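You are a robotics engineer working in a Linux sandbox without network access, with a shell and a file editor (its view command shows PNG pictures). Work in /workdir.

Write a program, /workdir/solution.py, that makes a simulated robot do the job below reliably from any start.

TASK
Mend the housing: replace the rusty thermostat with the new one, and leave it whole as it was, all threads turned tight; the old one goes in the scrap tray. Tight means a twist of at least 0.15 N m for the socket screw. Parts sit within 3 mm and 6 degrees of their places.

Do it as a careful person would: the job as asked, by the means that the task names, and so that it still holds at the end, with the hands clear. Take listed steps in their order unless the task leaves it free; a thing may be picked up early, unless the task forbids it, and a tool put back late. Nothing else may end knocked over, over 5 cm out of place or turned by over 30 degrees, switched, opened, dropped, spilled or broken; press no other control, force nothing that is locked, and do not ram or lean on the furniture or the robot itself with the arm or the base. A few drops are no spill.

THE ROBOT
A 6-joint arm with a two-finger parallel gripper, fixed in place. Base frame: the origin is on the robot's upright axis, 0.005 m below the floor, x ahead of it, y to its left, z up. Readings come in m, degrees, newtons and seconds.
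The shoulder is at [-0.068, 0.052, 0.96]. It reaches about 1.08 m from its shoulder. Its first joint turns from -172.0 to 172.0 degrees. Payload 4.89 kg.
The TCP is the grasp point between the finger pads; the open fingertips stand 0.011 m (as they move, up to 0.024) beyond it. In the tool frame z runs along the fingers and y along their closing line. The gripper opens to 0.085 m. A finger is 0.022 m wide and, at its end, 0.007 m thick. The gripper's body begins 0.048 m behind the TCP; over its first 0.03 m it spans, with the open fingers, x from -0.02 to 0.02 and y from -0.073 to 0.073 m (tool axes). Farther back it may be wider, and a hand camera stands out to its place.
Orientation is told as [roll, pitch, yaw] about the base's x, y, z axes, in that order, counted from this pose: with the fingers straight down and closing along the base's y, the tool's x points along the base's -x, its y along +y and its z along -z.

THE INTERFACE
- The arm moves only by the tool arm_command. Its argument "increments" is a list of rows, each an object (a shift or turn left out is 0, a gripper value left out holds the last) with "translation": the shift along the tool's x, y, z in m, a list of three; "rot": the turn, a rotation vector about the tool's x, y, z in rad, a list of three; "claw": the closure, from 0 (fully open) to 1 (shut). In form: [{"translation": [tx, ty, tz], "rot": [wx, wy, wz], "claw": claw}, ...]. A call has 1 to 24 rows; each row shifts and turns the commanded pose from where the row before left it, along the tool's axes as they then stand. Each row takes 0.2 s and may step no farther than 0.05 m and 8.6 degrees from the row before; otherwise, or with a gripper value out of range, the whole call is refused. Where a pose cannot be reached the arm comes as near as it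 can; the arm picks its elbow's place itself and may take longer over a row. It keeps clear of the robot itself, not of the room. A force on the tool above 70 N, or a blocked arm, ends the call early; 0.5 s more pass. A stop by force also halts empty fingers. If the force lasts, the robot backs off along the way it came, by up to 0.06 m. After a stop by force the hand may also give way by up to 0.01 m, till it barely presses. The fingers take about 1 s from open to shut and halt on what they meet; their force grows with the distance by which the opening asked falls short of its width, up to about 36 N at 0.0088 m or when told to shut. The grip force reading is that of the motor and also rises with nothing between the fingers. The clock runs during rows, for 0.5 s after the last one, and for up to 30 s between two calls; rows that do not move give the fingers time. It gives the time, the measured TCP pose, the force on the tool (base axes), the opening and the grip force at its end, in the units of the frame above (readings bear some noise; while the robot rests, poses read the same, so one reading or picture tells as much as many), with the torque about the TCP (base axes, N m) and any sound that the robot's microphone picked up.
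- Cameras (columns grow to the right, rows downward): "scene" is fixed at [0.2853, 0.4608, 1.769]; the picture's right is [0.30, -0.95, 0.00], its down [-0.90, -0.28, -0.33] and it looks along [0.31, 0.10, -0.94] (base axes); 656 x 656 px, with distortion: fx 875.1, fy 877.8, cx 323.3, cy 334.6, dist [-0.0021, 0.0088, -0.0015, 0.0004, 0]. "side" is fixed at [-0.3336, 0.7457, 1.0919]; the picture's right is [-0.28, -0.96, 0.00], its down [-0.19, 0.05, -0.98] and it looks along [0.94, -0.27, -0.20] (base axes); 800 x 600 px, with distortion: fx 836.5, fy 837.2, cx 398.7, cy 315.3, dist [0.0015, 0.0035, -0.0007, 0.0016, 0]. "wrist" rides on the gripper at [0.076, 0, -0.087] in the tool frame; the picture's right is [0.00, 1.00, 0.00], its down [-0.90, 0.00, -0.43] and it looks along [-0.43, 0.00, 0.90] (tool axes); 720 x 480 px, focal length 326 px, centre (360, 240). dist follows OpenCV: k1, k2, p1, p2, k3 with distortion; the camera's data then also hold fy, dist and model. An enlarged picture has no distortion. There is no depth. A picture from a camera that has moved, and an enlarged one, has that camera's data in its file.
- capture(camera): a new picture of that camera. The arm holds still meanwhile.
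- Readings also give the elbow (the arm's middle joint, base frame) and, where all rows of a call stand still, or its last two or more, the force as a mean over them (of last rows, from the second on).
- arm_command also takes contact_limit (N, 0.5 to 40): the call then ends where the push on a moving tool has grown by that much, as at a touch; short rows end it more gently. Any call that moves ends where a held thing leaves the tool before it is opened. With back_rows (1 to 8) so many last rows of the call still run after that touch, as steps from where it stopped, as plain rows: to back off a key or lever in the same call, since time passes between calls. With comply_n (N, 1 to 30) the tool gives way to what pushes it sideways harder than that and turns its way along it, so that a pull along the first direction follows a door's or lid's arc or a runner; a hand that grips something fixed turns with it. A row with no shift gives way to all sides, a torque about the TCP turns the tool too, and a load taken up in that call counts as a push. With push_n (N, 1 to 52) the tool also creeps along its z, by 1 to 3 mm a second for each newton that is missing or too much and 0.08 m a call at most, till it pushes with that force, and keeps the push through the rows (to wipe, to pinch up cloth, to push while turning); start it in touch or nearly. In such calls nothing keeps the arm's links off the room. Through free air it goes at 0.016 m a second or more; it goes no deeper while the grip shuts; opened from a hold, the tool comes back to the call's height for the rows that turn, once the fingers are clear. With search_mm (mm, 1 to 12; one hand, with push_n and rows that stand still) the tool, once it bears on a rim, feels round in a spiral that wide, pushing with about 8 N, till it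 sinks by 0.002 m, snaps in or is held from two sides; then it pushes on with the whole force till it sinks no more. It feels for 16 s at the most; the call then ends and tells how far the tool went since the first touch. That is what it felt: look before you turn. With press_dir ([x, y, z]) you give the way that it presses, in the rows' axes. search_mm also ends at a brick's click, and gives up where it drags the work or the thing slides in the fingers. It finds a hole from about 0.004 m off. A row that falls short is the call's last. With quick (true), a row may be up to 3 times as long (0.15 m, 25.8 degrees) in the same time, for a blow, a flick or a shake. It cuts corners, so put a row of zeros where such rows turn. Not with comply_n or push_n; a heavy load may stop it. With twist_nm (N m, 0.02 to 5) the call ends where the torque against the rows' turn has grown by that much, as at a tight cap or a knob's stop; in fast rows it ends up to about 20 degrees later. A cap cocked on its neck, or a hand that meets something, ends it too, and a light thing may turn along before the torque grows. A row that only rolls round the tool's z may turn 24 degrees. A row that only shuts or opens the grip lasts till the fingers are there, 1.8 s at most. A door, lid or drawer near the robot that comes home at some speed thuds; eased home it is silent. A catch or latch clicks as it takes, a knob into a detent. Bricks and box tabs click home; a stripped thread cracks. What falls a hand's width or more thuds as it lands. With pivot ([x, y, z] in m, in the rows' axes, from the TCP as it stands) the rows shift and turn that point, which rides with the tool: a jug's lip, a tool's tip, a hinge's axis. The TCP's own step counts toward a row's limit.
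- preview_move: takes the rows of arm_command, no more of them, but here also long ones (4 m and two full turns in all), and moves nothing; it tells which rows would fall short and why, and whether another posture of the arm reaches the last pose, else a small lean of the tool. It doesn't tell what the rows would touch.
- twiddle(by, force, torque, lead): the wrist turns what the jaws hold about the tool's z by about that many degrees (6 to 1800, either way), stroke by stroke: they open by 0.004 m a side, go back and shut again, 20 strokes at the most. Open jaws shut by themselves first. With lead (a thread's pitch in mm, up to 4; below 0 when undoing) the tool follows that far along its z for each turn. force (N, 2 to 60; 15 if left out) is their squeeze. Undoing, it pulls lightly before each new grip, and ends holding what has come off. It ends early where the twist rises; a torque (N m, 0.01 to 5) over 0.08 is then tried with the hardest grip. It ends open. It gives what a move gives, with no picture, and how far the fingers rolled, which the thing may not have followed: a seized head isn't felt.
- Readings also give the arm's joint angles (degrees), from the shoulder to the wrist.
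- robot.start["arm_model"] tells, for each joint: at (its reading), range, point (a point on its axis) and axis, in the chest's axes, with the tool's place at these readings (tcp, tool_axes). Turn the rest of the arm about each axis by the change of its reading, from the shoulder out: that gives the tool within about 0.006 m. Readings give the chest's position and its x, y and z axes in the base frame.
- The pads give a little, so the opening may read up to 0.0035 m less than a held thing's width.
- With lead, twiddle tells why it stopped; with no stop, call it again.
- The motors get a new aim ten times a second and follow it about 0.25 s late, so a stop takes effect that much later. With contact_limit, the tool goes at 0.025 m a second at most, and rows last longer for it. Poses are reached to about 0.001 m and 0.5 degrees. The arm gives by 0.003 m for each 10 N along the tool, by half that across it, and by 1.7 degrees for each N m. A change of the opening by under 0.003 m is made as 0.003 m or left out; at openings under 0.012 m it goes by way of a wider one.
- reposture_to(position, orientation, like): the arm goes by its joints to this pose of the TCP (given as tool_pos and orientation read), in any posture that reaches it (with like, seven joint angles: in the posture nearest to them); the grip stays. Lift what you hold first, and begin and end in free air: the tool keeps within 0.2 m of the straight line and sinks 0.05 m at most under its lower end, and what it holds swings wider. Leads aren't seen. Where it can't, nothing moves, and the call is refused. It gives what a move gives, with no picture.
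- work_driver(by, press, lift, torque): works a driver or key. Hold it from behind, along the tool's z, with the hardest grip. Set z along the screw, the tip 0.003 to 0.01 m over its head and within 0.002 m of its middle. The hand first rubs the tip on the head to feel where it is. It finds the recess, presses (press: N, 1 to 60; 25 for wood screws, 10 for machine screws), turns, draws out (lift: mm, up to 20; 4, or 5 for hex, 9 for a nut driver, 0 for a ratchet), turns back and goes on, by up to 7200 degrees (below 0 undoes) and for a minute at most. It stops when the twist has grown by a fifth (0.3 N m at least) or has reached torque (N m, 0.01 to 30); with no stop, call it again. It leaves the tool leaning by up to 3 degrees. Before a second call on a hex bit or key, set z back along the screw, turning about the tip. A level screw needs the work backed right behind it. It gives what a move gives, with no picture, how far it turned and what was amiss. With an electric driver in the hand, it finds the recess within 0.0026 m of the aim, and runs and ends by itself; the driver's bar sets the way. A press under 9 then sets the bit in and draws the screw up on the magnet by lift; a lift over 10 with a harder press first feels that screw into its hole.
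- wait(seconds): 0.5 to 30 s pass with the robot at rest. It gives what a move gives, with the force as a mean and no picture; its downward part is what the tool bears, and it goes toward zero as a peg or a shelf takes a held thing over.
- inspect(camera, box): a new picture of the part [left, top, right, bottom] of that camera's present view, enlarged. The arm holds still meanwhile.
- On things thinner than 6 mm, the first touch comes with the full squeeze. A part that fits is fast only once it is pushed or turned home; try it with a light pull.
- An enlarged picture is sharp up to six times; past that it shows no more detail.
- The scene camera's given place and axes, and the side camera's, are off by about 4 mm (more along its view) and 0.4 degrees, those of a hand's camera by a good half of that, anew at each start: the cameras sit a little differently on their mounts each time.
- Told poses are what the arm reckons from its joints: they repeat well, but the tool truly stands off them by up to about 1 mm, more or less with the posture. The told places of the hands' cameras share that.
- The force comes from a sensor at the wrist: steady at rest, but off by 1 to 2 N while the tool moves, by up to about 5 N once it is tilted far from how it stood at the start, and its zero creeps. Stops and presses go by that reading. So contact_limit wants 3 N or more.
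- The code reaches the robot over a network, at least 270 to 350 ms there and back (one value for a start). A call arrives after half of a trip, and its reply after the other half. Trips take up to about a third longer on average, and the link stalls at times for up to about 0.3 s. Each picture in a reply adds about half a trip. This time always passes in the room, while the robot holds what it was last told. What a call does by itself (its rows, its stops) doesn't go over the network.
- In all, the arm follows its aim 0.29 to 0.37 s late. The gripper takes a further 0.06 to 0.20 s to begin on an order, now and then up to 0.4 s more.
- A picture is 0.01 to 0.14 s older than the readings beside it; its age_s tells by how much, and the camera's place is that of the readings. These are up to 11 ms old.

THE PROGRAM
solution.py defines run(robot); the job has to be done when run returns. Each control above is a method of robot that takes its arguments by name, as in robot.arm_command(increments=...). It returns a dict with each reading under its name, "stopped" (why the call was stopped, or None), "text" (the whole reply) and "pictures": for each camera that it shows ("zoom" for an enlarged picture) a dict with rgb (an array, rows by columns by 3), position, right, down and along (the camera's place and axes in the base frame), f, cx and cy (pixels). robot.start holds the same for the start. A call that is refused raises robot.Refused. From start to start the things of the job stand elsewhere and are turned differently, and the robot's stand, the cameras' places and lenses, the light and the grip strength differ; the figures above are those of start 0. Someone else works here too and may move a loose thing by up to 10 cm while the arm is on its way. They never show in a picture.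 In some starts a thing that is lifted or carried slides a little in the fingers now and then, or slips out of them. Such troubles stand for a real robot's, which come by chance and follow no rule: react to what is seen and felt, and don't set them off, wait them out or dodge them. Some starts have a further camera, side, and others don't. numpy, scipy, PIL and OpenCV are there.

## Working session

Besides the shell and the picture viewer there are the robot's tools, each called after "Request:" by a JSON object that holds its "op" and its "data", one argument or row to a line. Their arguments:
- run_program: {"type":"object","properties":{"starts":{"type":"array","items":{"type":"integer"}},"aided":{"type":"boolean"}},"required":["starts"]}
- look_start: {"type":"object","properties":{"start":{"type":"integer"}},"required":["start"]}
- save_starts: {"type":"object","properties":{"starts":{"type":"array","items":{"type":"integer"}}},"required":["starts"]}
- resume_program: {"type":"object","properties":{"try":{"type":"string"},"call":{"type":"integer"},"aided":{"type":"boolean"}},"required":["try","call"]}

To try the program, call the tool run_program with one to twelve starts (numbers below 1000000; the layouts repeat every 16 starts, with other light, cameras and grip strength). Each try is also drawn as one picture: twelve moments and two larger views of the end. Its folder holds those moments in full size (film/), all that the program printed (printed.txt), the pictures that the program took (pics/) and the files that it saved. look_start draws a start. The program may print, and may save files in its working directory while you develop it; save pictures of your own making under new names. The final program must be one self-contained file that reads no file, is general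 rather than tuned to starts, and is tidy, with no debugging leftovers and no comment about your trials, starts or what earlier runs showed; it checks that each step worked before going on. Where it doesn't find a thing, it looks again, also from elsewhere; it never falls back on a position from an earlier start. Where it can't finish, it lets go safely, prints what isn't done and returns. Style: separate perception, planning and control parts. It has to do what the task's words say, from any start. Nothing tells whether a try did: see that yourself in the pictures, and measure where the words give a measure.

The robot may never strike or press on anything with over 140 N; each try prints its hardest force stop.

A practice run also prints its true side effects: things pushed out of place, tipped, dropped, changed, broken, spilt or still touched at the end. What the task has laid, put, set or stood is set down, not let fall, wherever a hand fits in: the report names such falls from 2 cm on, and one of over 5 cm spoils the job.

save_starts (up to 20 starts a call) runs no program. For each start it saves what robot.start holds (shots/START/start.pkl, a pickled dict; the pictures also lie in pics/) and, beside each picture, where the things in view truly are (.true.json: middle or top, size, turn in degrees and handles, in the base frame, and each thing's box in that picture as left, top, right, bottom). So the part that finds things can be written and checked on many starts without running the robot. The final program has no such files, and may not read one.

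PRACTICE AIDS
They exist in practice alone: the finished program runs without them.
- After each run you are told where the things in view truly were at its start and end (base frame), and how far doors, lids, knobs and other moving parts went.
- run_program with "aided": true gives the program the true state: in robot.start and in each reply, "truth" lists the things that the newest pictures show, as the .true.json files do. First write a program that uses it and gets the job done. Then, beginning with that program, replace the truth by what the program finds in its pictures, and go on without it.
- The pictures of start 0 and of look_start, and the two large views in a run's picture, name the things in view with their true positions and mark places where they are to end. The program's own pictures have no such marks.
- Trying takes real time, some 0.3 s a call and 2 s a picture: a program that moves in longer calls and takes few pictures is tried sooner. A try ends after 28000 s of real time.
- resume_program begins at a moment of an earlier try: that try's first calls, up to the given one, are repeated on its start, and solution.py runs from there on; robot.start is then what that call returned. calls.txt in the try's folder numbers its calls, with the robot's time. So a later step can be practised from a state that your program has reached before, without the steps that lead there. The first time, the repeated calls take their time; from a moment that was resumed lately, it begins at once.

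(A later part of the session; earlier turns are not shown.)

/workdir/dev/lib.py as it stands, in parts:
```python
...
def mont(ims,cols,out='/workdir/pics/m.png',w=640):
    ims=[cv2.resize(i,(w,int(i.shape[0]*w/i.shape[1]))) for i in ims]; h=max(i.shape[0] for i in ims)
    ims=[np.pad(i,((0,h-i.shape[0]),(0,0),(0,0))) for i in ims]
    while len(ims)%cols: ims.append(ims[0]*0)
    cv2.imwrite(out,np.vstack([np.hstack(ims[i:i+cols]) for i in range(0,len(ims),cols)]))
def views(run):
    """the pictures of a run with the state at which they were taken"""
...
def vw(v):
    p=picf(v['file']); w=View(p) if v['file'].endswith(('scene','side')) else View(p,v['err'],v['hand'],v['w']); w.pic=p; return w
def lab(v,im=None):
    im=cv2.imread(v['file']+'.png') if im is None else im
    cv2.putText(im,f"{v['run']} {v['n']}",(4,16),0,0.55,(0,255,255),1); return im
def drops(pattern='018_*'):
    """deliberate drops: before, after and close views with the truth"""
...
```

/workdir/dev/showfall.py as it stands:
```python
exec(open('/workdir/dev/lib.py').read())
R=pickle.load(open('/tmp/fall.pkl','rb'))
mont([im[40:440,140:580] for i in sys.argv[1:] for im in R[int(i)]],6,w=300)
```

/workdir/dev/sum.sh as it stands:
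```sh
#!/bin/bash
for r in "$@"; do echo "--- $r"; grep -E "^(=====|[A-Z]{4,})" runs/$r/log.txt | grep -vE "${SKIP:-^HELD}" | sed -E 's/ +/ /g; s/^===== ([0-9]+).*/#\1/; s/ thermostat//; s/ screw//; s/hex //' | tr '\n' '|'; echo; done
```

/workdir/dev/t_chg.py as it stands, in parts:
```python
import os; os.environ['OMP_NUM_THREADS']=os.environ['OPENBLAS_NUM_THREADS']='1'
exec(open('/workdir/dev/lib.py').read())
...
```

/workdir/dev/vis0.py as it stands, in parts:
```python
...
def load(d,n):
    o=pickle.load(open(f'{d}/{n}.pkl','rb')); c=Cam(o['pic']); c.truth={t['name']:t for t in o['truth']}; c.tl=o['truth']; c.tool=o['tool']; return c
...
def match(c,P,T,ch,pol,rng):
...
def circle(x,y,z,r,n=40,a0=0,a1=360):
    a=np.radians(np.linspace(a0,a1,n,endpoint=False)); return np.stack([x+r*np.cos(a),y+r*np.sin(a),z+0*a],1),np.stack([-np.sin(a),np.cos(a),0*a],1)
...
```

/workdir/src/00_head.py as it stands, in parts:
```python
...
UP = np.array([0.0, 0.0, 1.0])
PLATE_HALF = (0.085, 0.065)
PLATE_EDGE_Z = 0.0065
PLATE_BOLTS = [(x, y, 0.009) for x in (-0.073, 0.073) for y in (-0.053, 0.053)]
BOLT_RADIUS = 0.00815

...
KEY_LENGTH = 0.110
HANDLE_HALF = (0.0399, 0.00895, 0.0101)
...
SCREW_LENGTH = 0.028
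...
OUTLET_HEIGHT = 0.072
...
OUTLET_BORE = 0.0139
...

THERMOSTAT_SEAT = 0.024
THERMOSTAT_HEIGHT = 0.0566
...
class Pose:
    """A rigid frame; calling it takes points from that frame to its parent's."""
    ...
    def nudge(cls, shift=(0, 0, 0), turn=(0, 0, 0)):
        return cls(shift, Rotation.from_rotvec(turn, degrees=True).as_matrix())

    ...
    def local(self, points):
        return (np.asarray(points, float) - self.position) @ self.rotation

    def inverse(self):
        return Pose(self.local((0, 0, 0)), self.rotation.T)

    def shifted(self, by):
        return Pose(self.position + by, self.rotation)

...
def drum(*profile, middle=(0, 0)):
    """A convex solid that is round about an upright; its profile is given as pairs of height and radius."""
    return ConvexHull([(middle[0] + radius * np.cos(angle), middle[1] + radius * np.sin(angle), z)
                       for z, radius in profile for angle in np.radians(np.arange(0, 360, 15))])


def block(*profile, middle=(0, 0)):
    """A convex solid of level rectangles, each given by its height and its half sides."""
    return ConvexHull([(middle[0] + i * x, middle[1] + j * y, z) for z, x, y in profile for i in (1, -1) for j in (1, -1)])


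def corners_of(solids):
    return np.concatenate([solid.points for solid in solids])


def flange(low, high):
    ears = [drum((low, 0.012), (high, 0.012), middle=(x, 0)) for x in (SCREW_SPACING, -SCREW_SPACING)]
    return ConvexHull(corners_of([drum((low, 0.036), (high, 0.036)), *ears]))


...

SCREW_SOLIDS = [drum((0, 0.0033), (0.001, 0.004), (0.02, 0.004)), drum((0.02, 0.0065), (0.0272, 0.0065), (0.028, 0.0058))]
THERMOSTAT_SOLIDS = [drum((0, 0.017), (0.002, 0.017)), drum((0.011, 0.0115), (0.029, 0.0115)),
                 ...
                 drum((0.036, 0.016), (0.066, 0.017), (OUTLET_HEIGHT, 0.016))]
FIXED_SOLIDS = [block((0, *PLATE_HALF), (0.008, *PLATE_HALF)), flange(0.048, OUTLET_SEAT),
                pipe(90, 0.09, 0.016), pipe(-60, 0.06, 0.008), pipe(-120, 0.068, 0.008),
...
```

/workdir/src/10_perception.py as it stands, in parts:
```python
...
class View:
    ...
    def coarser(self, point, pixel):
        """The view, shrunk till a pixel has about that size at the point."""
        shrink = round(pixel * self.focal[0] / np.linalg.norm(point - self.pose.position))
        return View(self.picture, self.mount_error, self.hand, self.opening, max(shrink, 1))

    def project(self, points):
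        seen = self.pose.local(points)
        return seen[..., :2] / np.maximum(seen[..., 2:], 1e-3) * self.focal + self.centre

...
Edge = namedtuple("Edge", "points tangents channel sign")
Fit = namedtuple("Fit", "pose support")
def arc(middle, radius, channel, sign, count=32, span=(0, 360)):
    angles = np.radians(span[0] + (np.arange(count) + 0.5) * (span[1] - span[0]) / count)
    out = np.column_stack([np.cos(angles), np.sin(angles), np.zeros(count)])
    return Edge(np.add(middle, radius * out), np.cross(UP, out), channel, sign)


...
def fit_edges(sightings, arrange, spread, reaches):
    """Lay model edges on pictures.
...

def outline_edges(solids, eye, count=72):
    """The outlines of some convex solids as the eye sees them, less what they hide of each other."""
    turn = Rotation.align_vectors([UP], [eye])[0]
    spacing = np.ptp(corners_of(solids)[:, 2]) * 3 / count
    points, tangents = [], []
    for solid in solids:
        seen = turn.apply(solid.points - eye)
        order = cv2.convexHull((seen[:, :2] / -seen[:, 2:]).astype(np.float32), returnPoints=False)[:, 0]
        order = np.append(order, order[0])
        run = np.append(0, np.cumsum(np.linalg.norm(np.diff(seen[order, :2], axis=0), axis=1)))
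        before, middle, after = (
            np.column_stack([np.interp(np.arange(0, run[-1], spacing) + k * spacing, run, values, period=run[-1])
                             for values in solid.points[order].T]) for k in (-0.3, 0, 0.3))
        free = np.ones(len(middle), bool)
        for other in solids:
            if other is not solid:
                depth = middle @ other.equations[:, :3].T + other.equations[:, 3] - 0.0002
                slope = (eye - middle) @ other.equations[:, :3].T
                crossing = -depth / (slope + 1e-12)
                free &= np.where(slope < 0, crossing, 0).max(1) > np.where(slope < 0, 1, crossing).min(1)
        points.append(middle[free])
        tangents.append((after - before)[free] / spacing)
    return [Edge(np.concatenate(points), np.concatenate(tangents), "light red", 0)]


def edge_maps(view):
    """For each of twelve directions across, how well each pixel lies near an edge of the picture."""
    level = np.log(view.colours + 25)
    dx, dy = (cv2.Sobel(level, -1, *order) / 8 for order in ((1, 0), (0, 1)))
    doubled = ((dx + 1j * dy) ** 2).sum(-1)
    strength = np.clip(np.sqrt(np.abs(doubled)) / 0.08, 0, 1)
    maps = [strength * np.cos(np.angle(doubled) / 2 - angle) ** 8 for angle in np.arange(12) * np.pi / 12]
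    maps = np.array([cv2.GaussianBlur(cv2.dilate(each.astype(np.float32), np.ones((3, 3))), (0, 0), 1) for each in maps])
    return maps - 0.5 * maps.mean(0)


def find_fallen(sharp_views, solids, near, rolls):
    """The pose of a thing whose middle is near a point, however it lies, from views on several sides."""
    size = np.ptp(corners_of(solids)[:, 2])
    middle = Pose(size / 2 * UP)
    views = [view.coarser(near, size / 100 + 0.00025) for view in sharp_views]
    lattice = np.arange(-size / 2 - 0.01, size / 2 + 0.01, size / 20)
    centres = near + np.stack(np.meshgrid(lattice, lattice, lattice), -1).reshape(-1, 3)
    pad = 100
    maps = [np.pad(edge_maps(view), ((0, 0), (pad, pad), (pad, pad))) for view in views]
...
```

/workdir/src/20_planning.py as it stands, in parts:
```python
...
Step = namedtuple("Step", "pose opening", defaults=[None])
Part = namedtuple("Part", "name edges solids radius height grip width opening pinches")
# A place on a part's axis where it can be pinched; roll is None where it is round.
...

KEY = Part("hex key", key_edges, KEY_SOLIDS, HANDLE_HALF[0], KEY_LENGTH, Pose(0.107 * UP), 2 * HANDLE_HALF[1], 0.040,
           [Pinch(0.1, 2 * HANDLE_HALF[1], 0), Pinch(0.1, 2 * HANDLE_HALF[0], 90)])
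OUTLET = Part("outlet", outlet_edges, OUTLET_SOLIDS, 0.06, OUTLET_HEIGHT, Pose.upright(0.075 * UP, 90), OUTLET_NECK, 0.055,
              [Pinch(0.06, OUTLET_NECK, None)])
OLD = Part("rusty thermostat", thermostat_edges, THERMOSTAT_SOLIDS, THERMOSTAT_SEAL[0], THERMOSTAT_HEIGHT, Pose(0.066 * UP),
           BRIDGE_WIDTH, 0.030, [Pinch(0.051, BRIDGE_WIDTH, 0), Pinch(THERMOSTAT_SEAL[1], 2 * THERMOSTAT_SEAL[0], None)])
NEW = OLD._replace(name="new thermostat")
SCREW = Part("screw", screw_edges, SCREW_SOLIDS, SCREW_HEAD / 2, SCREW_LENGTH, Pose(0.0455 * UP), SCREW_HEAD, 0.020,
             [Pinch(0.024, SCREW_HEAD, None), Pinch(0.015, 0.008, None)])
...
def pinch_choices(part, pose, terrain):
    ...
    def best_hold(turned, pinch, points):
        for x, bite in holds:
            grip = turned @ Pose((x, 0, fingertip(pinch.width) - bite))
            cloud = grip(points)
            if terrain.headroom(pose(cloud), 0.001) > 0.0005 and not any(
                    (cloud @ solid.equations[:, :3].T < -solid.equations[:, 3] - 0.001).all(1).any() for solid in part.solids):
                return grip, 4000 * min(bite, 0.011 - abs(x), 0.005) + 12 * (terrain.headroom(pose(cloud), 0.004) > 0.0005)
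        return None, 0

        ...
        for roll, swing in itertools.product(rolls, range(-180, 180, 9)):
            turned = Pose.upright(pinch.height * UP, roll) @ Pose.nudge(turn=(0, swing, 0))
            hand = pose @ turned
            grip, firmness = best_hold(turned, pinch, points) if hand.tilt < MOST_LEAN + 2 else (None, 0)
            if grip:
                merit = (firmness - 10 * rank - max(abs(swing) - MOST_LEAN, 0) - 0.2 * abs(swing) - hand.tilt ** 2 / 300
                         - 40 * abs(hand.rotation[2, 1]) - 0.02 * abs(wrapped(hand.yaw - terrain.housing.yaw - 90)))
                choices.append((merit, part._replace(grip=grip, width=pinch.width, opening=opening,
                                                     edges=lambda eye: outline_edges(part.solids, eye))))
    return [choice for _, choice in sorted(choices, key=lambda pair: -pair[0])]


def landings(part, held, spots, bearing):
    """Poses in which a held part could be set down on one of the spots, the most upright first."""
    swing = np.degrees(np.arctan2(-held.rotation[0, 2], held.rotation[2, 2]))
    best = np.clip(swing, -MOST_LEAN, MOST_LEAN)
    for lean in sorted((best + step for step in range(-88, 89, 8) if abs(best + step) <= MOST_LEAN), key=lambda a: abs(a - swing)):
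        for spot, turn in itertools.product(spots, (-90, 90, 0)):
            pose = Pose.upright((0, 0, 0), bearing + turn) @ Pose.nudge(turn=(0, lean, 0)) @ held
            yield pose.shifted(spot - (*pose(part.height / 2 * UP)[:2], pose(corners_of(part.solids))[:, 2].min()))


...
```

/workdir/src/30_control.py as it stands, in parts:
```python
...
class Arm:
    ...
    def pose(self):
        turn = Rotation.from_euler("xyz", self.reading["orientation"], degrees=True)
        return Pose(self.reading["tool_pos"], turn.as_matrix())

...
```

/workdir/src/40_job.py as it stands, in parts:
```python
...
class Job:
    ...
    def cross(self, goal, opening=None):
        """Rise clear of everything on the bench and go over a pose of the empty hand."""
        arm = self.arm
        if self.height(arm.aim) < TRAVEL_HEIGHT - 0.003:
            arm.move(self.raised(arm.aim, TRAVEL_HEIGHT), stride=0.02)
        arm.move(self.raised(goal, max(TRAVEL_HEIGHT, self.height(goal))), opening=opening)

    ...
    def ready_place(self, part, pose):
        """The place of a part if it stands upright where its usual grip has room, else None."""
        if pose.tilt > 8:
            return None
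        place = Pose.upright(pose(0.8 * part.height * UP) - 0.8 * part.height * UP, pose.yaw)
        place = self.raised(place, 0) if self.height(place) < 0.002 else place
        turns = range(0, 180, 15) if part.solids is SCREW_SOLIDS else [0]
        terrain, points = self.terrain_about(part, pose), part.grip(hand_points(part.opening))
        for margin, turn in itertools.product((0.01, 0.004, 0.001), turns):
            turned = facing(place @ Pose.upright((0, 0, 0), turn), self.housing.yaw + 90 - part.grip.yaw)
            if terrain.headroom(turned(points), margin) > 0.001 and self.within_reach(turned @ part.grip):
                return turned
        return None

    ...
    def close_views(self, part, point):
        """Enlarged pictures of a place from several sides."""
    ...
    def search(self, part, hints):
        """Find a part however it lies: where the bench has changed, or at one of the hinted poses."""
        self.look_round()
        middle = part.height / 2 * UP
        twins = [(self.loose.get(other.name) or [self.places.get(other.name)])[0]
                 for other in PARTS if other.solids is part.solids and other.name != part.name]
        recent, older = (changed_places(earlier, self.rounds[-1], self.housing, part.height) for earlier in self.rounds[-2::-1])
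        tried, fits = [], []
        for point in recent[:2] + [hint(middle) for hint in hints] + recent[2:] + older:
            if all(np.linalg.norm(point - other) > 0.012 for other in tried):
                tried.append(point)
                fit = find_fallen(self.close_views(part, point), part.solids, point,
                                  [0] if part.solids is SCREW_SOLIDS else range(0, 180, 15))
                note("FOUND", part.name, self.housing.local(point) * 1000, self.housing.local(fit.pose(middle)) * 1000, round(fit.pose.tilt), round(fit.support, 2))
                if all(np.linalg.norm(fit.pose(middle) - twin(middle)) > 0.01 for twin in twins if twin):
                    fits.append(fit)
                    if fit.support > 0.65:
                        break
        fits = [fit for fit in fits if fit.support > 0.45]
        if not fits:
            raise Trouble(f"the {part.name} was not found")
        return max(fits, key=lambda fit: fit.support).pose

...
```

```bash
cd /workdir && SKIP='^LIFT' dev/sum.sh 020_start37 020_start25 | cut -c1-2500; SKIP='^LIFT' dev/sum.sh 020_start20 | cut -c1-2500;  grep -c preview runs/020_start37/log.txt; grep preview runs/020_start37/log.txt | tail -n 150 | cut -c1-260 | sed -n '1p;2p;60p;150p'
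```

```text
--- 020_start37
#0|#1|SEEN key [-0.19 -0.13 -0.02] -0.0 1.0|#2|FUMBLE right [176.95 14.04 36.41]|DROPPED|FOUND right [213. -45. 6.] [212.36 -38.96 3.34] 77 0.61|FOUND right [48. 3. 66.] [ 42.51 -23.49 61.8 ] 115 0.35|FOUND right [177. 15. 39.] [186.16 41.55 14.24] 154 0.5|FOUND right [177.04 14.36 14. ] [183.48 -14.79 -4. ] 11 0.58|FOUND right [-342. 267. 36.] [-327.18 289.32 49.33] 89 0.08|FOUND right [-291. 102. 6.] [-297.33 76.09 -1.46] 102 0.3|FOUND right [-327. 237. 56.] [-334.32 244.1 76.54] 90 0.13|FOUND right [228. -9. 96.] [217.73 14.6 84.21] 7 0.43|FOUND right [252. 45. 6.] [236.32 40.59 0.51] 98 0.34|FOUND right [219. 90. 6.] [221.18 59.58 2.17] 92 0.27|FOUND right [252. 132. 6.] [238.05 151.41 18.53] 153 0.56|
--- 020_start25
#0|#1|SEEN key [-0.03 -0.25 -0.43] -0.0 1.0|#2|FUMBLE right [102.98 -37.73 11.79]|DROPPED|FOUND right [ 93. -30. 16.] [ 93.84 -30.37 14.02] 1 0.89|SEEN right [-0.01 0.13 0.1 ] 0.2 0.68|HELD right [-0.88 -0.26 0.04] [ 0.16 -1.01 0.18] 0.56|HELD right [-1.12 0.36 -0.08] [ 0.74 -0.65 -1.86] 0.71|LOWER right True 13.4|EASED 0.7|#3|FUMBLE left [-43.22 -12.78 105.09]|DROPPED|FOUND left [-180. 24. 46.] [-180.94 54.68 48.69] 95 0.34|FOUND left [-150. 12. 76.] [-145.12 37.6 93.48] 115 0.29|FOUND left [-48. -0. 72.] [-48.45 0.75 72.31] 4 0.56|FOUND left [147. 15. 39.] [179.21 16.99 17.88] 11 0.58|FOUND left [-43.03 -12.7 14. ] [-28.56 -32.22 6.72] 88 0.34|FOUND left [-48. -3. 86.] [-48.01 0.7 72.23] 4 0.55|FOUND left [-180. -6. 96.] [-147.59 -5.36 104.08] 137 0.28|FOUND left [-147. 60. 26.] [-122.99 60.42 8.67] 92 0.5|FOUND left [177. 18. 26.] [177.22 16.43 18. ] 4 0.61|FOUND left [231. -12. 96.] [226.32 -8.72 117.35] 85 0.38|FOUND left [219. 90. 6.] [218.07 60.11 3.83] 88 0.27|FOUND left [258. 45. 6.] [236.38 40.11 1.47] 101 0.42|FOUND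 left [261. 132. 6.] [279.56 146.62 4.58] 89 0.57|
--- 020_start20
#0|#1|SEEN key [ 0.02 -0.37 0.23] -0.1 1.0|#2|FUMBLE right [ 68.25 -14.11 82. ]|DROPPED|FOUND right [114. -93. 6.] [113.26 -86.85 1.93] 83 0.59|FOUND right [48. 3. 66.] [55.43 -2.7 60.73] 23 0.34|FOUND right [177. 15. 39.] [185.6 41.68 14.72] 157 0.54|FOUND right [ 68.17 -13.99 14. ] [ 71.8 -48.28 1.63] 28 0.51|FOUND right [ 54. -87. 66.] [ 40.68 -98.43 58.76] 75 0.5|FOUND right [ 84. -102. 86.] [ 53.2 -106.15 59.32] 99 0.44|FOUND right [123. -96. 96.] [118.84 -92.34 70.64] 114 0.28|FOUND right [258. 42. 6.] [236.25 40.07 1.2 ] 100 0.4|FOUND right [219. 87. 6.] [217.23 53.87 19.87] 64 0.29|FOUND right [261. 132. 6.] [254.11 156.4 -14.21] 167 0.21|FOUND right [285. 81. 6.] [272.76 61.45 -15.1 ] 133 0.1|PINCH 0.013 [-18.99 -11.74 20.45] 81 hand 2 104 2 0|HELD right [-2.46 -0.72 1.95] [ 3.35 -3.27 -0.23] 0.75|HELD right [-2.1 -0.51 1.67] [ 3.19 -2.98 -0.24] 0.74|HELD right [-2.18 -0.26 0.93] [ 3. -2.98 -0.21] 0.79|LOWER right True -0.4|FOUND right [111. -87. 6.] [ 119.05 -107.54 2.79] 65 0.57|FOUND right [ 117. -114. 56.] [ 116.92 -111.37 27.5 ] 52 0.26|FOUND right [ 130. -100. 13.66] [ 119.57 -107.95 2.88] 69 0.64|FOUND right [ 75. -102. 96.] [ 51.84 -100.75 70.9 ] 106 0.37|FOUND right [366. 267. 36.] [342.36 258.06 7.79] 142 0.35|FOUND right [ 42. -90. 86.] [ 42.84 -106.03 58.79] 74 0.5|FOUND right [ 114. -108. 6.] [ 119.56 -108.04 2.93] 70 0.62|FOUND right [231. -12. 96.] [218.19 -11.21 116.17] 112 0.36|FOUND right [258. 42. 6.] [236.35 40.05 0.98] 100 0.4|FOUND right [219. 87. 6.] [217.65 54.05 19.55] 66 0.27|FOUND right [258. 129. 6.] [247.28 146.67 8.32] 43 0.18|PINCH 0.013 [-13.68 -13.82 33.54] 45 hand 24 9 16 0|HELD right [-3.7 -4.05 1.24] [-7.94 6.74 0.62] 0.78|HELD right [-3.42 -3.77 -0.58] [-8.25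 6.88 0.72] 0.73|HELD right [-3.46 -3.77 -0.51] [-8.18 6.8 0.73] 0.71|LOWER right True 0.1|FOUND right [111. -93. 6.] [116.16 -94.96 3.01] 70 0.6|FOUND right [ 84. -102. 56.] [ 67.46 -107.15 34.31] 109 0.53|FOUND right [ 130. -110. 14.36] [117.53 -96.78 5.66] 85 0.62|FOUND right [276. 39. 6.] [243.68 40.56 -2.6 ] 93 0.31|FOUND right [ 120. -111. 76.] [107.39 -96.52 68.2 ] 137 0.25|FOUND right [285. 105. 6.] [252.16 104.13 19.08] 137 0.08|FOUND right [261. 42. 6.] [236.63 39.85 1.24] 90 0.39|FOUND right [219. 87. 6.] [219.33 53.62 16.93] 74 0.25|FOUND right [261. 132. 6.] [224.13 135.4 15.07] 125 0.19|FOUND right [285. 84. 6.] [263.76 83. 10.8 ] 80 0.11|PINCH 0.013 [-12.6 -17.34 27.07] 63 hand 22 156 20 0|HELD right [ 8.43 10.45 2.68] [10.36 -8.75 0.64] 0.67
214
190 preview_move {'increments': 9} would fall short: row 8, 9 (row 8: joint 3 at its end (1 is at the shoulder); short by 0.087 m and 0.0 degrees; no clear posture reaches the last pose from here; it does with the tool turned by [30.0,
191 preview_move {'increments': 9} would fall short: row 9 (row 9: joint 3 at its end (1 is at the shoulder); short by 0.085 m and 0.0 degrees; no clear posture reaches the last pose from here; it does with the tool turned by [30.0, -1
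265 preview_move {'increments': 15} would fall short: row 15 (row 15: joint 3 at its end (1 is at the shoulder); short by 0.068 m and 0.0 degrees; no clear posture reaches the last pose from here; it does with the tool turned by [29.0, 
408 preview_move {'increments': 10} 
```

```bash
cd /workdir && cat >> dev/lib.py <<'EOF'
def searches(pattern):
    """every close look of a search: part, point, views, truth of the things of that kind"""
    import re
    out=[]
    for d in sorted(glob.glob('/workdir/runs/'+pattern)):
        run=os.path.basename(d); cache=f'/tmp/srch_{run}.pkl'
        if os.path.exists(cache): out+=pickle.load(open(cache,'rb')); continue
        vs=views(run); n=0; res=[]
        for l in open(d+'/log.txt'):
            m=re.match(r'(\d+) ',l)
            if m: n=int(m.group(1))
            if l.startswith('FOUND'):
                name=l[6:l.index('[')].strip(); x=[float(t) for t in re.findall(r'-?\d+\.?\d*(?:e[-+]\d+)?',l)]
                cl=[v for v in vs if v['n']<=n and 'close_views' in v['stack']][-5:]; H=cl[0]['H']
                tn={'outlet':'water outlet','left screw':'socket screw','right screw':'socket screw'}.get(name,name)
                p=np.array(x[:3])/1000
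                ts=[(H.local(t['centre']),t['tilt']) for v in cl for t in v['truth'] or [] if t['name']==tn]
                t=min(ts,key=lambda t:np.linalg.norm(t[0]-p)) if ts else (np.ones(3),0)
                res.append(dict(run=run,n=n,name=name,p=p,c=t[0],tilt=t[1],close=cl,H=H))
        pickle.dump(res,open(cache,'wb')); out+=res
    return out
EOF
python3 - <<'EOF'
exec(open('/workdir/dev/lib.py').read())
S=searches('020_*'); print(len(S))
seen=set(); U=[]
for i,s in enumerate(S):
    k=(s['run'],tuple(np.round(s['c'],3)))
    if np.abs(s['c']-s['p']).max()<0.02 and k not in seen: seen.add(k); U.append(i); print(i,s['run'],s['c']*1000,s['tilt'])
mont([lab(v)[40:440,140:580] for i in (U[0],U[1],U[2],U[-1],U[-3]) for v in S[i]['close']],5,w=360)
EOF
```

```text
130
0 020_start20 [113.83 -87.64   5.4 ] 81
13 020_start20 [ 119.89 -107.32    5.4 ] 81
22 020_start20 [117.53 -95.35   5.4 ] 81
32 020_start20 [ 126.15 -102.24    5.4 ] 80
42 020_start20 [ 117.04 -105.96    5.4 ] 80
54 020_start20 [ 47.77 -39.5   13.4 ] 81
61 020_start20 [176.77  15.5   18.4 ] 0
105 020_start25 [ 93.79 -30.91  14.29] 0
108 020_start25 [-47.94   0.1   73.29] 0
114 020_start25 [177.69  15.35  18.29] 0
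119 020_start37 [212.58 -37.95   5.31] 81
```

View /workdir/pics/m.png

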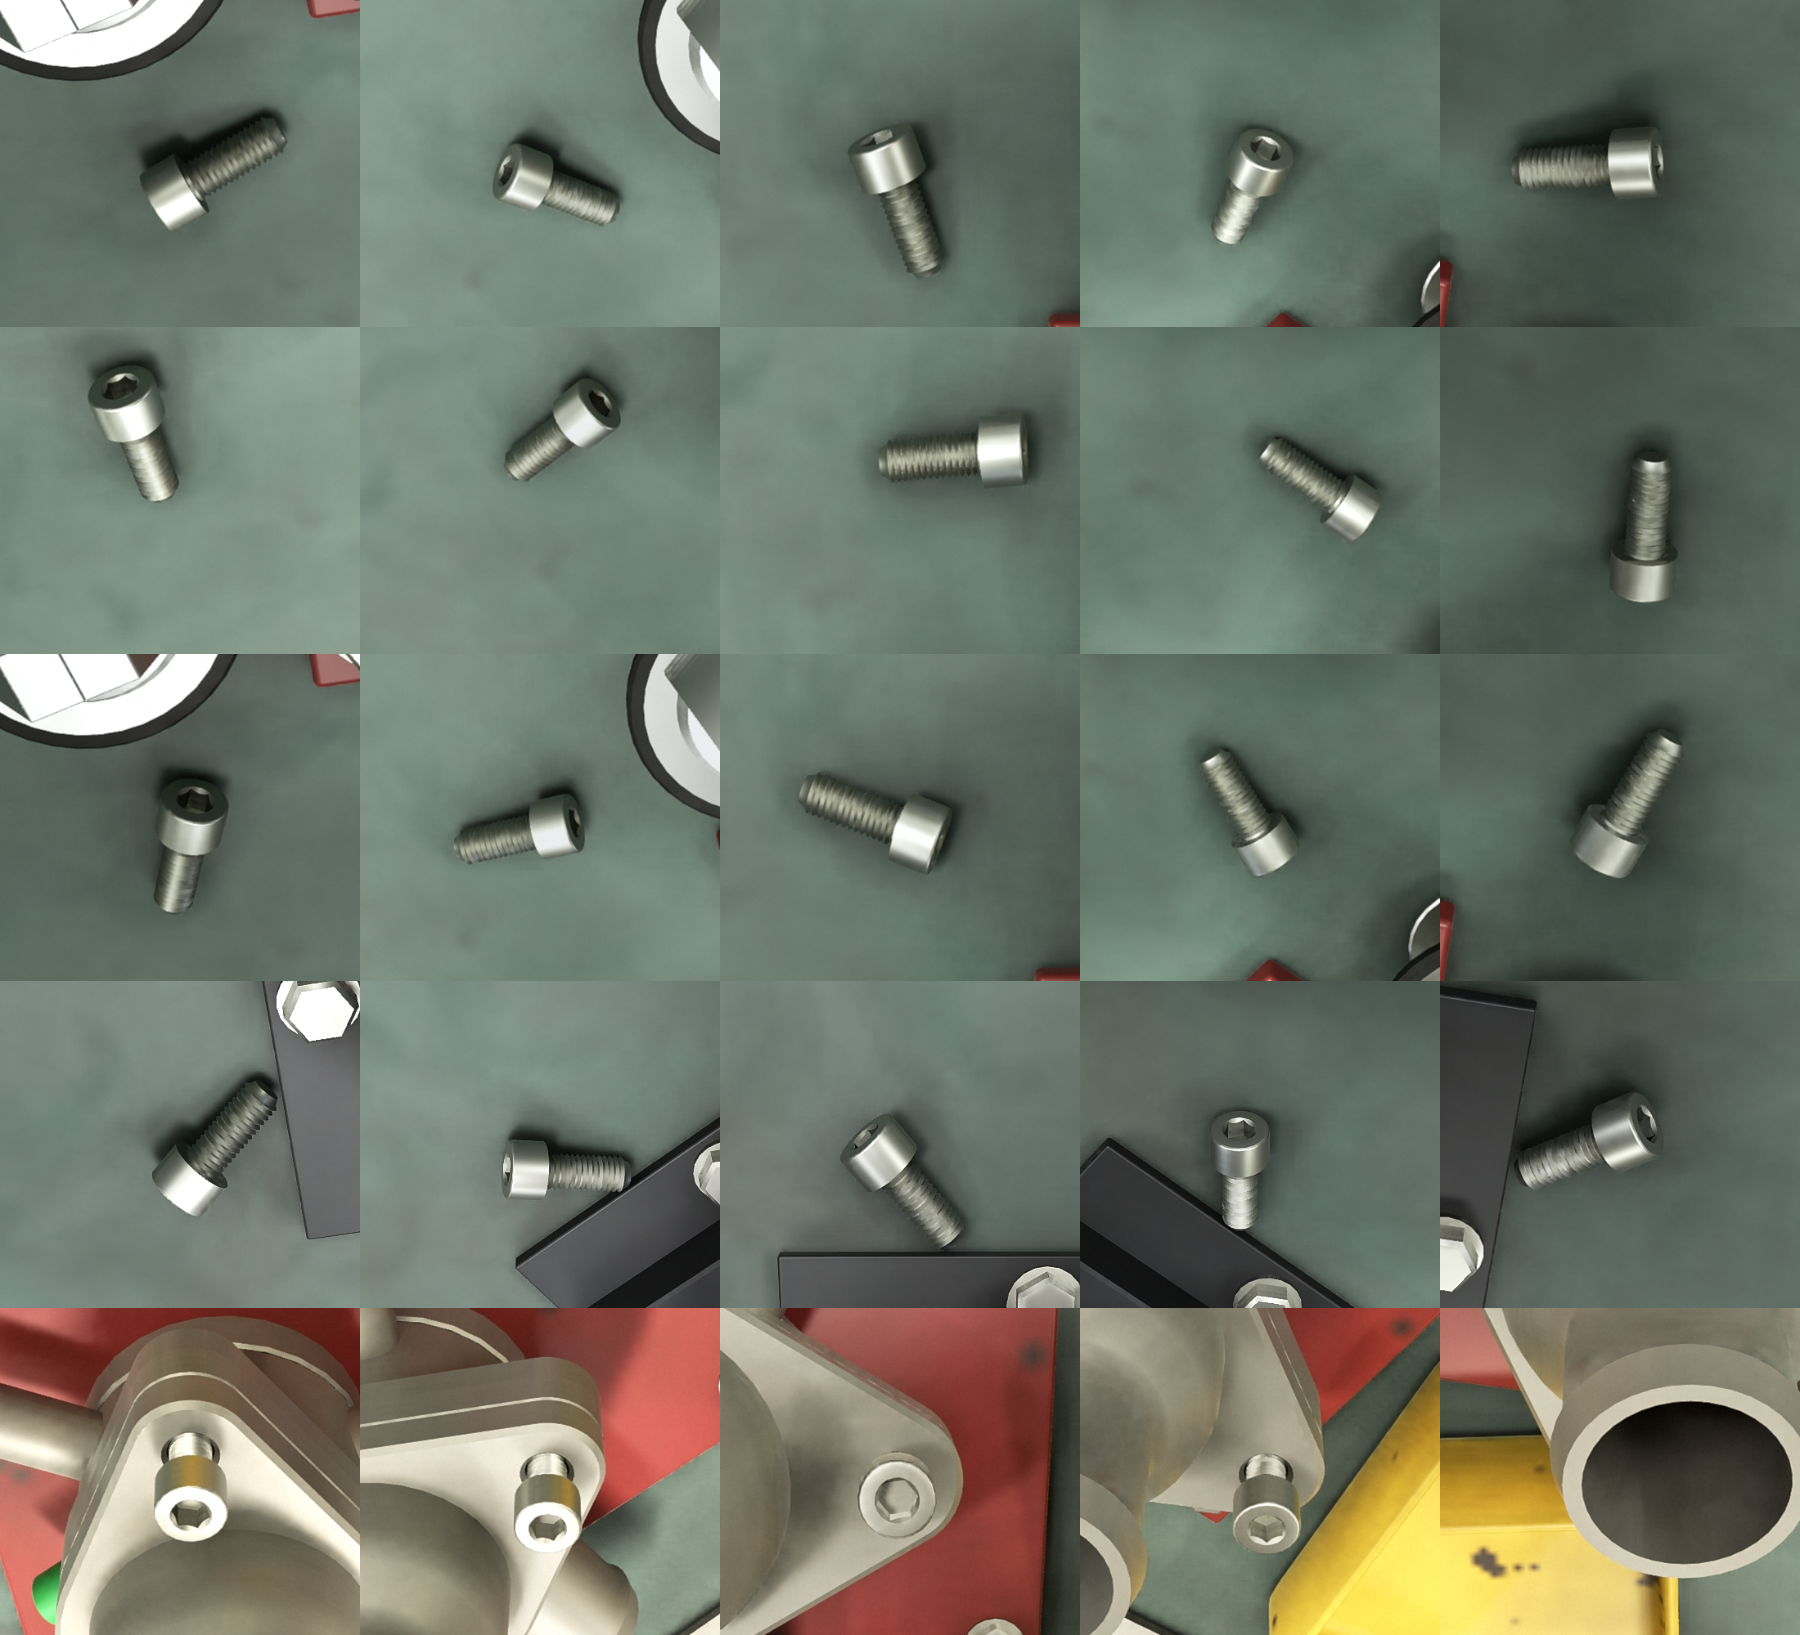

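```bash
cd /workdir && python3 - <<'EOF'
p='/workdir/src/00_head.py'
s=open(p).read()
a=s.index("SCREW_SOLIDS = ["); b=s.index("FIXED_SOLIDS")
s=s[:a]+'''# A body is made of convex solids.  Its rims are the level circles (x, z, radius) that show on it,
# and its rests are the tilts at which it lies still on a flat top.
Body = namedtuple("Body", "solids height rims rests is_round")

SCREW_BODY = Body(
    [drum((0, 0.003), (0.0012, 0.004), (0.02, 0.004)), drum((0.02, 0.0065), (0.0272, 0.0065), (0.028, 0.0058))],
    SCREW_LENGTH, [(0, 0.028, 0.0034), (0, 0.0276, 0.0062), (0, 0.02, 0.0065), (0, 0, 0.003)], (0, 81), True)
THERMOSTAT_BODY = Body(
    [drum((0, 0.017), (0.002, 0.017)), drum((0.011, 0.0115), (0.029, 0.0115)),
     drum((0.029, 0.026), (0.0305, 0.0275), (0.0325, 0.0275), (0.034, 0.026)),
     block((0.034, 0.0225, 0.006), (THERMOSTAT_HEIGHT, 0.009, 0.006))],
    THERMOSTAT_HEIGHT, [(0, 0.034, 0.0241), (0, 0.029, 0.0241)], (0, 71), False)
KEY_BODY = Body(
    [drum((0, 0.0032), (0.072, 0.0032)), drum((0.072, 0.006), (0.09, 0.009)),
     block((0.09, 0.0365, 0.0055), (0.0935, *HANDLE_HALF[:2]), (0.1065, *HANDLE_HALF[:2]), (0.11, 0.0365, 0.0055))],
    KEY_LENGTH, [], (), False)
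OUTLET_BODY = Body(
    [flange(0, 0.013), drum((0.013, 0.031), (0.024, 0.027), (0.036, 0.016)),
     drum((0.036, 0.016), (0.066, 0.0178), (OUTLET_HEIGHT, 0.016))],
    OUTLET_HEIGHT, [(0, OUTLET_HEIGHT, OUTLET_BORE)] + [(x, z, 0.005) for x in (0.048, -0.048) for z in (0, 0.013)],
    (0,), False)

'''+s[b:]
open(p,'w').write(s)

p='/workdir/src/10_perception.py'
s=open(p).read()
a=s.index("def outline_edges"); b=s.index("def edge_maps")
s=s[:a]+'''def hidden_by(solid, points, eye, growth):
    """Which of the points a convex solid, grown by a little, hides from the eye."""
    slope = (eye - points) @ solid.equations[:, :3].T
    crossing = (growth - points @ solid.equations[:, :3].T - solid.equations[:, 3]) / (slope + 1e-12)
    return np.where(slope < 0, crossing, 0).max(1) < np.where(slope < 0, 1, crossing).min(1)


def body_edges(body, eye, fineness=24):
    """The outlines and rims of a body as an eye on any side of it sees them."""
    turn = Rotation.align_vectors([UP], [eye])[0]
    spacing = body.height / fineness
    curves = [(None, *arc((x, 0, z), radius, "", 0, int(6.3 * radius / spacing))[:2]) for x, z, radius in body.rims]
    for solid in body.solids:
        seen = turn.apply(solid.points - eye)
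        order = cv2.convexHull((seen[:, :2] / -seen[:, 2:]).astype(np.float32), returnPoints=False)[:, 0]
        order = np.append(order, order[0])
        run = np.append(0, np.cumsum(np.linalg.norm(np.diff(seen[order, :2], axis=0), axis=1)))
        before, middle, after = (
            np.column_stack([np.interp(np.arange(0, run[-1], spacing) + k * spacing, run, values, period=run[-1])
                             for values in solid.points[order].T]) for k in (-0.3, 0, 0.3))
        curves.append((solid, middle, (after - before) / spacing))
    points, tangents = (np.concatenate([curve[k] for curve in curves]) for k in (1, 2))
    hidden = np.zeros(len(points), bool)
    for solid in body.solids:
        growth = [-0.0003 if owner in (None, solid) else 0.0002 for owner, curve, _ in curves for _ in curve]
        hidden |= hidden_by(solid, points, eye, np.array(growth)[:, None])
    return [Edge(points[~hidden], tangents[~hidden], "light red", 0)]


'''+s[b:]
a=s.index("def find_fallen")
s=s[:a]+'''def body_guesses(views, body, near):
    """Poses of a body with its middle near a point, the ones that best match the pictures' edges first."""
    lattice = np.arange(-0.55, 0.56, 0.05) * body.height
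    centres = near + np.stack(np.meshgrid(lattice, lattice, lattice), -1).reshape(-1, 3)
    pad = 100
    maps = [np.pad(edge_maps(view), ((0, 0), (pad, pad), (pad, pad))) for view in views]
    cells = [np.clip(np.round(view.project(centres)), 0, view.size - 1).astype(int) for view in views]

    def likeness(view, pose, layers):
        edge, = body_edges(body, pose.local(view.pose.position), 14)
        pixels = view.project(pose(edge.points))
        along = view.project(pose(edge.points + 1e-4 * edge.tangents)) - pixels
        ways = np.round(np.arctan2(along[:, 1], along[:, 0]) * 12 / np.pi + 6).astype(int) % 12
        shifts = np.clip(np.round(pixels - view.project(near)).astype(int) + pad, 0, 2 * pad)
        return sum(layers[way, y:y + view.size[1], x:x + view.size[0]] for way, (x, y) in zip(ways, shifts)) / (len(ways) + 20)

    guesses = []
    for tilt, roll in itertools.product(range(0, 181, 15), [0] if body.is_round else range(0, 180, 15)):
        for bearing in np.linspace(0, 360, round(24 * np.sin(np.radians(tilt))) or 1, endpoint=False):
            turned = lying(body, (0, 0, 0), bearing, tilt, roll)
            score = sum(likeness(view, turned.shifted(near), layers)[cell[:, 1], cell[:, 0]]
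                        for view, layers, cell in zip(views, maps, cells))
            guesses.append((score.max(), turned.shifted(centres[score.argmax()])))
    return [pose for _, pose in sorted(guesses, key=lambda guess: -guess[0])]


def lying(body, middle, bearing, tilt, roll):
    """The pose of a body whose axis is tilted toward a bearing."""
    turn = Rotation.from_euler("ZYZ", (bearing, tilt, roll), degrees=True)
    return Pose(middle, turn.as_matrix()) @ Pose(-body.height / 2 * UP)


def find_body(views, body, near, levels):
    """The pose of a body near a point, however it lies.  levels: heights of flat tops that it may rest on."""
    rough = [view.coarser(near, body.height / 100 + 0.00025) for view in views]
    fine = [view.coarser(near, 0.0003) for view in views]
    middle = Pose(body.height / 2 * UP)

    def refined(pose, pictures, reaches, freedom=1.0):
        def arrange(change):
            centre = Pose(pose(middle.position))
            return centre @ Pose.nudge(change[:3], change[3:]) @ centre.inverse() @ pose

        sightings = [(view, body_edges(body, pose.local(view.pose.position))) for view in pictures]
        return fit_edges(sightings, arrange, (0.003, 0.003, 0.003 * freedom, 8 * freedom, 8 * freedom, 8), reaches)

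    fit = max((refined(refined(pose, rough, (5, 3)).pose, fine, (5, 4)) for pose in body_guesses(rough, body, near)[:16]),
              key=lambda fit: fit.support)
    for rest, level in itertools.product(body.rests, levels):
        hinge = np.cross(UP, fit.pose.rotation[:, 2])
        turn = Pose.nudge(turn=hinge / (np.linalg.norm(hinge) + 1e-9) * (rest - fit.pose.tilt))
        resting = Pose(fit.pose(middle.position), turn.rotation @ fit.pose.rotation) @ middle.inverse()
        sunk = level - resting(corners_of(body.solids))[:, 2].min()
        if abs(rest - fit.pose.tilt) < 16 and abs(sunk) < 0.004:
            settled = refined(resting.shifted(sunk * UP), fine, (8, 5, 4), 0.002)
            if settled.support > 0.8 * fit.support:
                return Fit(settled.pose, fit.support)
    return fit


'''
open(p,'w').write(s)

import re
p='/workdir/src/20_planning.py'
s=open(p).read()
for n in ('KEY','OUTLET','THERMOSTAT','SCREW'): s=s.replace(n+'_SOLIDS',n+'_BODY')
s=s.replace('"name edges solids radius height grip','"name edges body radius grip')
s=s.replace("HANDLE_HALF[0], KEY_LENGTH, Pose","HANDLE_HALF[0], Pose").replace("0.06, OUTLET_HEIGHT, Pose","0.06, Pose").replace("THERMOSTAT_SEAL[0], THERMOSTAT_HEIGHT, Pose","THERMOSTAT_SEAL[0], Pose").replace("SCREW_HEAD / 2, SCREW_LENGTH, Pose","SCREW_HEAD / 2, Pose")
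s=s.replace("outline_edges(part.solids, eye)","body_edges(part.body, eye)").replace("part.solids","part.body.solids").replace("part.height","part.body.height")
open(p,'w').write(s)
p='/workdir/src/40_job.py'
s=open(p).read()
s=s.replace('''find_fallen(self.close_views(part, point), part.solids, point,
                                  [0] if part.solids is SCREW_SOLIDS else range(0, 180, 15))''','''find_body(self.close_views(part, point), part.body, point, self.housing.position[2] + np.array([0, PLATE_TOP]))''')
s=s.replace("part.solids is SCREW_SOLIDS","part.body.is_round").replace("other.solids is part.solids","other.body is part.body")
s=s.replace("part.solids","part.body.solids").replace("part.height","part.body.height")
open(p,'w').write(s)
p='/workdir/src/00_head.py'
s=open(p).read()
s=s.replace("PLATE_EDGE_Z = 0.0065\n","PLATE_EDGE_Z = 0.0065\nPLATE_TOP = 0.008\n").replace("(0.008, *PLATE_HALF)","(PLATE_TOP, *PLATE_HALF)")
open(p,'w').write(s)
EOF
cat > dev/t_fall.py <<'EOF'
"""t_fall.py PATTERN KIND [true|false] : offline test of find_body"""
import os; os.environ['OMP_NUM_THREADS']=os.environ['OPENBLAS_NUM_THREADS']='1'
exec(open('/workdir/dev/lib.py').read())
cv2.setNumThreads(1)
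from multiprocessing import Pool
D=[dict(d,p=d['c']+np.random.default_rng(i).uniform(-.008,.008,3)) for i,d in enumerate(drops())] if sys.argv[1]=='018' else searches(sys.argv[1])
def sol(n): return SCREW_BODY if 'screw' in n else KEY_BODY if 'key' in n else OUTLET_BODY if 'outlet' in n else THERMOSTAT_BODY
def one(i):
    d=D[i]; B=sol(d['name']); H=d['H']; t=time.time()
    vs=[vw(v) for v in d['close']]
    f=find_body(vs,B,H(d['p']),H.position[2]+np.array([0,.008] if not os.environ.get('FREE') else []))
    e=H.local(f.pose(B.height/2*UP))-d['c']
    ims=[]
    for w in vs:
        im=w.pic['rgb'][...,::-1].copy()
        for q in w.project(f.pose(body_edges(B,f.pose.local(w.pose.position),30)[0].points)): cv2.circle(im,tuple(np.round(q).astype(int)),1,(0,255,255),-1)
        cv2.putText(im,str(i),(150,80),0,1.4,(0,255,255),2); ims.append(im)
    return (f"{i} e={np.linalg.norm(e[:2])*1000:.1f},{e[2]*1000:.1f} t{f.pose.tilt:.0f}/{d['tilt']:.0f} s={f.support:.2f}" if want else f"{i} {f.support:.2f}"),ims
want=sys.argv[3]=='true'; ids=[]; seen=set()
for i,d in enumerate(D):
    k=(d['run'],tuple(np.round(d['c'],3)) if want else tuple(np.round(d['p']/.03)))
    dist=np.abs(d['c']-d['p']).max()/sol(d['name']).height
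    if d['close'] and sys.argv[2] in d['name'] and (dist<0.55 if want else dist>1) and k not in seen: seen.add(k); ids.append(i)
with Pool(os.cpu_count()) as P: R=P.map(one,ids,1)
print(' | '.join(r[0] for r in R))
pickle.dump(dict(zip(ids,[r[1] for r in R])),open('/tmp/fall.pkl','wb'))
EOF
python3 dev/t_fall.py '020*' screw false; python3 dev/t_fall.py 018 screw true; FREE=1 python3 dev/t_fall.py '020*' screw true; python3 dev/t_fall.py '020*' screw true
```

```text
1 0.28 | 2 0.23 | 3 0.19 | 4 0.32 | 5 0.19 | 6 0.20 | 7 0.27 | 8 0.16 | 9 0.12 | 10 0.07 | 12 0.14 | 14 0.27 | 15 0.12 | 16 0.25 | 18 0.23 | 23 0.27 | 26 0.17 | 27 0.07 | 35 0.09 | 37 0.12 | 43 0.28 | 46 0.10 | 47 0.11 | 53 0.35 | 55 0.28 | 56 0.37 | 58 0.16 | 59 0.32 | 60 0.31 | 65 0.23 | 66 0.16 | 67 0.20 | 68 0.11 | 69 0.23 | 75 0.19 | 79 0.14 | 88 0.18 | 95 0.10 | 106 0.15 | 107 0.16 | 109 0.34 | 110 0.20 | 112 0.17 | 113 0.26 | 115 0.21 | 116 0.21 | 117 0.22 | 118 0.33 | 120 0.28 | 121 0.24 | 122 0.34 | 123 0.03 | 124 0.07 | 125 0.07 | 126 0.25 | 127 0.25 | 128 0.23 | 129 0.26
0 e=0.7,0.4 t0/0 s=0.77 | 1 e=1.1,0.8 t86/81 s=0.44 | 4 e=1.9,0.5 t81/81 s=0.57 | 5 e=0.7,-0.4 t0/0 s=0.70 | 8 e=1.3,1.7 t81/81 s=0.48 | 9 e=0.4,0.6 t54/56 s=0.65 | 13 e=1.3,-0.1 t2/0 s=0.64 | 14 e=0.5,-0.7 t55/56 s=0.62 | 19 e=0.6,-0.2 t0/0 s=0.68 | 20 e=0.5,-0.4 t1/0 s=0.75 | 24 e=0.9,-0.7 t83/81 s=0.51 | 25 e=0.6,0.7 t81/81 s=0.37 | 29 e=0.3,-0.2 t1/0 s=0.75 | 30 e=0.4,0.7 t81/81 s=0.68 | 33 e=1.6,0.4 t79/81 s=0.61 | 37 e=0.2,0.6 t0/0 s=0.79 | 38 e=0.6,0.4 t84/81 s=0.51 | 41 e=0.8,-1.5 t76/81 s=0.47 | 42 e=1.4,-1.4 t87/81 s=0.49
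0 e=0.4,-1.4 t78/81 s=0.48 | 13 e=1.7,-0.0 t81/81 s=0.46 | 22 e=1.4,-1.6 t69/81 s=0.45 | 32 e=0.3,-0.6 t78/80 s=0.49 | 42 e=1.6,0.2 t83/80 s=0.47 | 54 e=1.0,-0.8 t79/81 s=0.51 | 61 e=0.7,-0.7 t1/0 s=0.64 | 105 e=0.5,-0.4 t1/0 s=0.85 | 108 e=0.2,-1.2 t1/0 s=0.57 | 114 e=0.9,-0.5 t3/0 s=0.64 | 119 e=0.5,-1.1 t79/81 s=0.50
0 e=0.4,-1.4 t78/81 s=0.48 | 13 e=1.7,-0.0 t81/81 s=0.46 | 22 e=1.4,-1.6 t69/81 s=0.45 | 32 e=0.3,-0.6 t78/80 s=0.49 | 42 e=1.6,0.2 t83/80 s=0.47 | 54 e=1.0,-0.8 t79/81 s=0.51 | 61 e=0.7,-0.7 t1/0 s=0.64 | 105 e=0.4,-0.3 t0/0 s=0.85 | 108 e=0.2,-1.2 t1/0 s=0.57 | 114 e=0.9,-0.5 t3/0 s=0.64 | 119 e=0.5,-1.1 t79/81 s=0.50
```

```bash
cd /workdir && python3 - <<'EOF'
exec(open('/workdir/dev/lib.py').read())
R=pickle.load(open('/tmp/fall.pkl','rb'))
def crop(im):
    m=(im==(0,255,255)).all(-1); m[:100,:260]=0; y,x=np.nonzero(m); y,x=int(y.mean()),int(x.mean())
    return im[max(y-130,0):y+130,max(x-130,0):x+130]
mont([crop(im) for i in (22,13,42) for im in R[i]],5,w=360)
EOF
```

```text
(no output)
```

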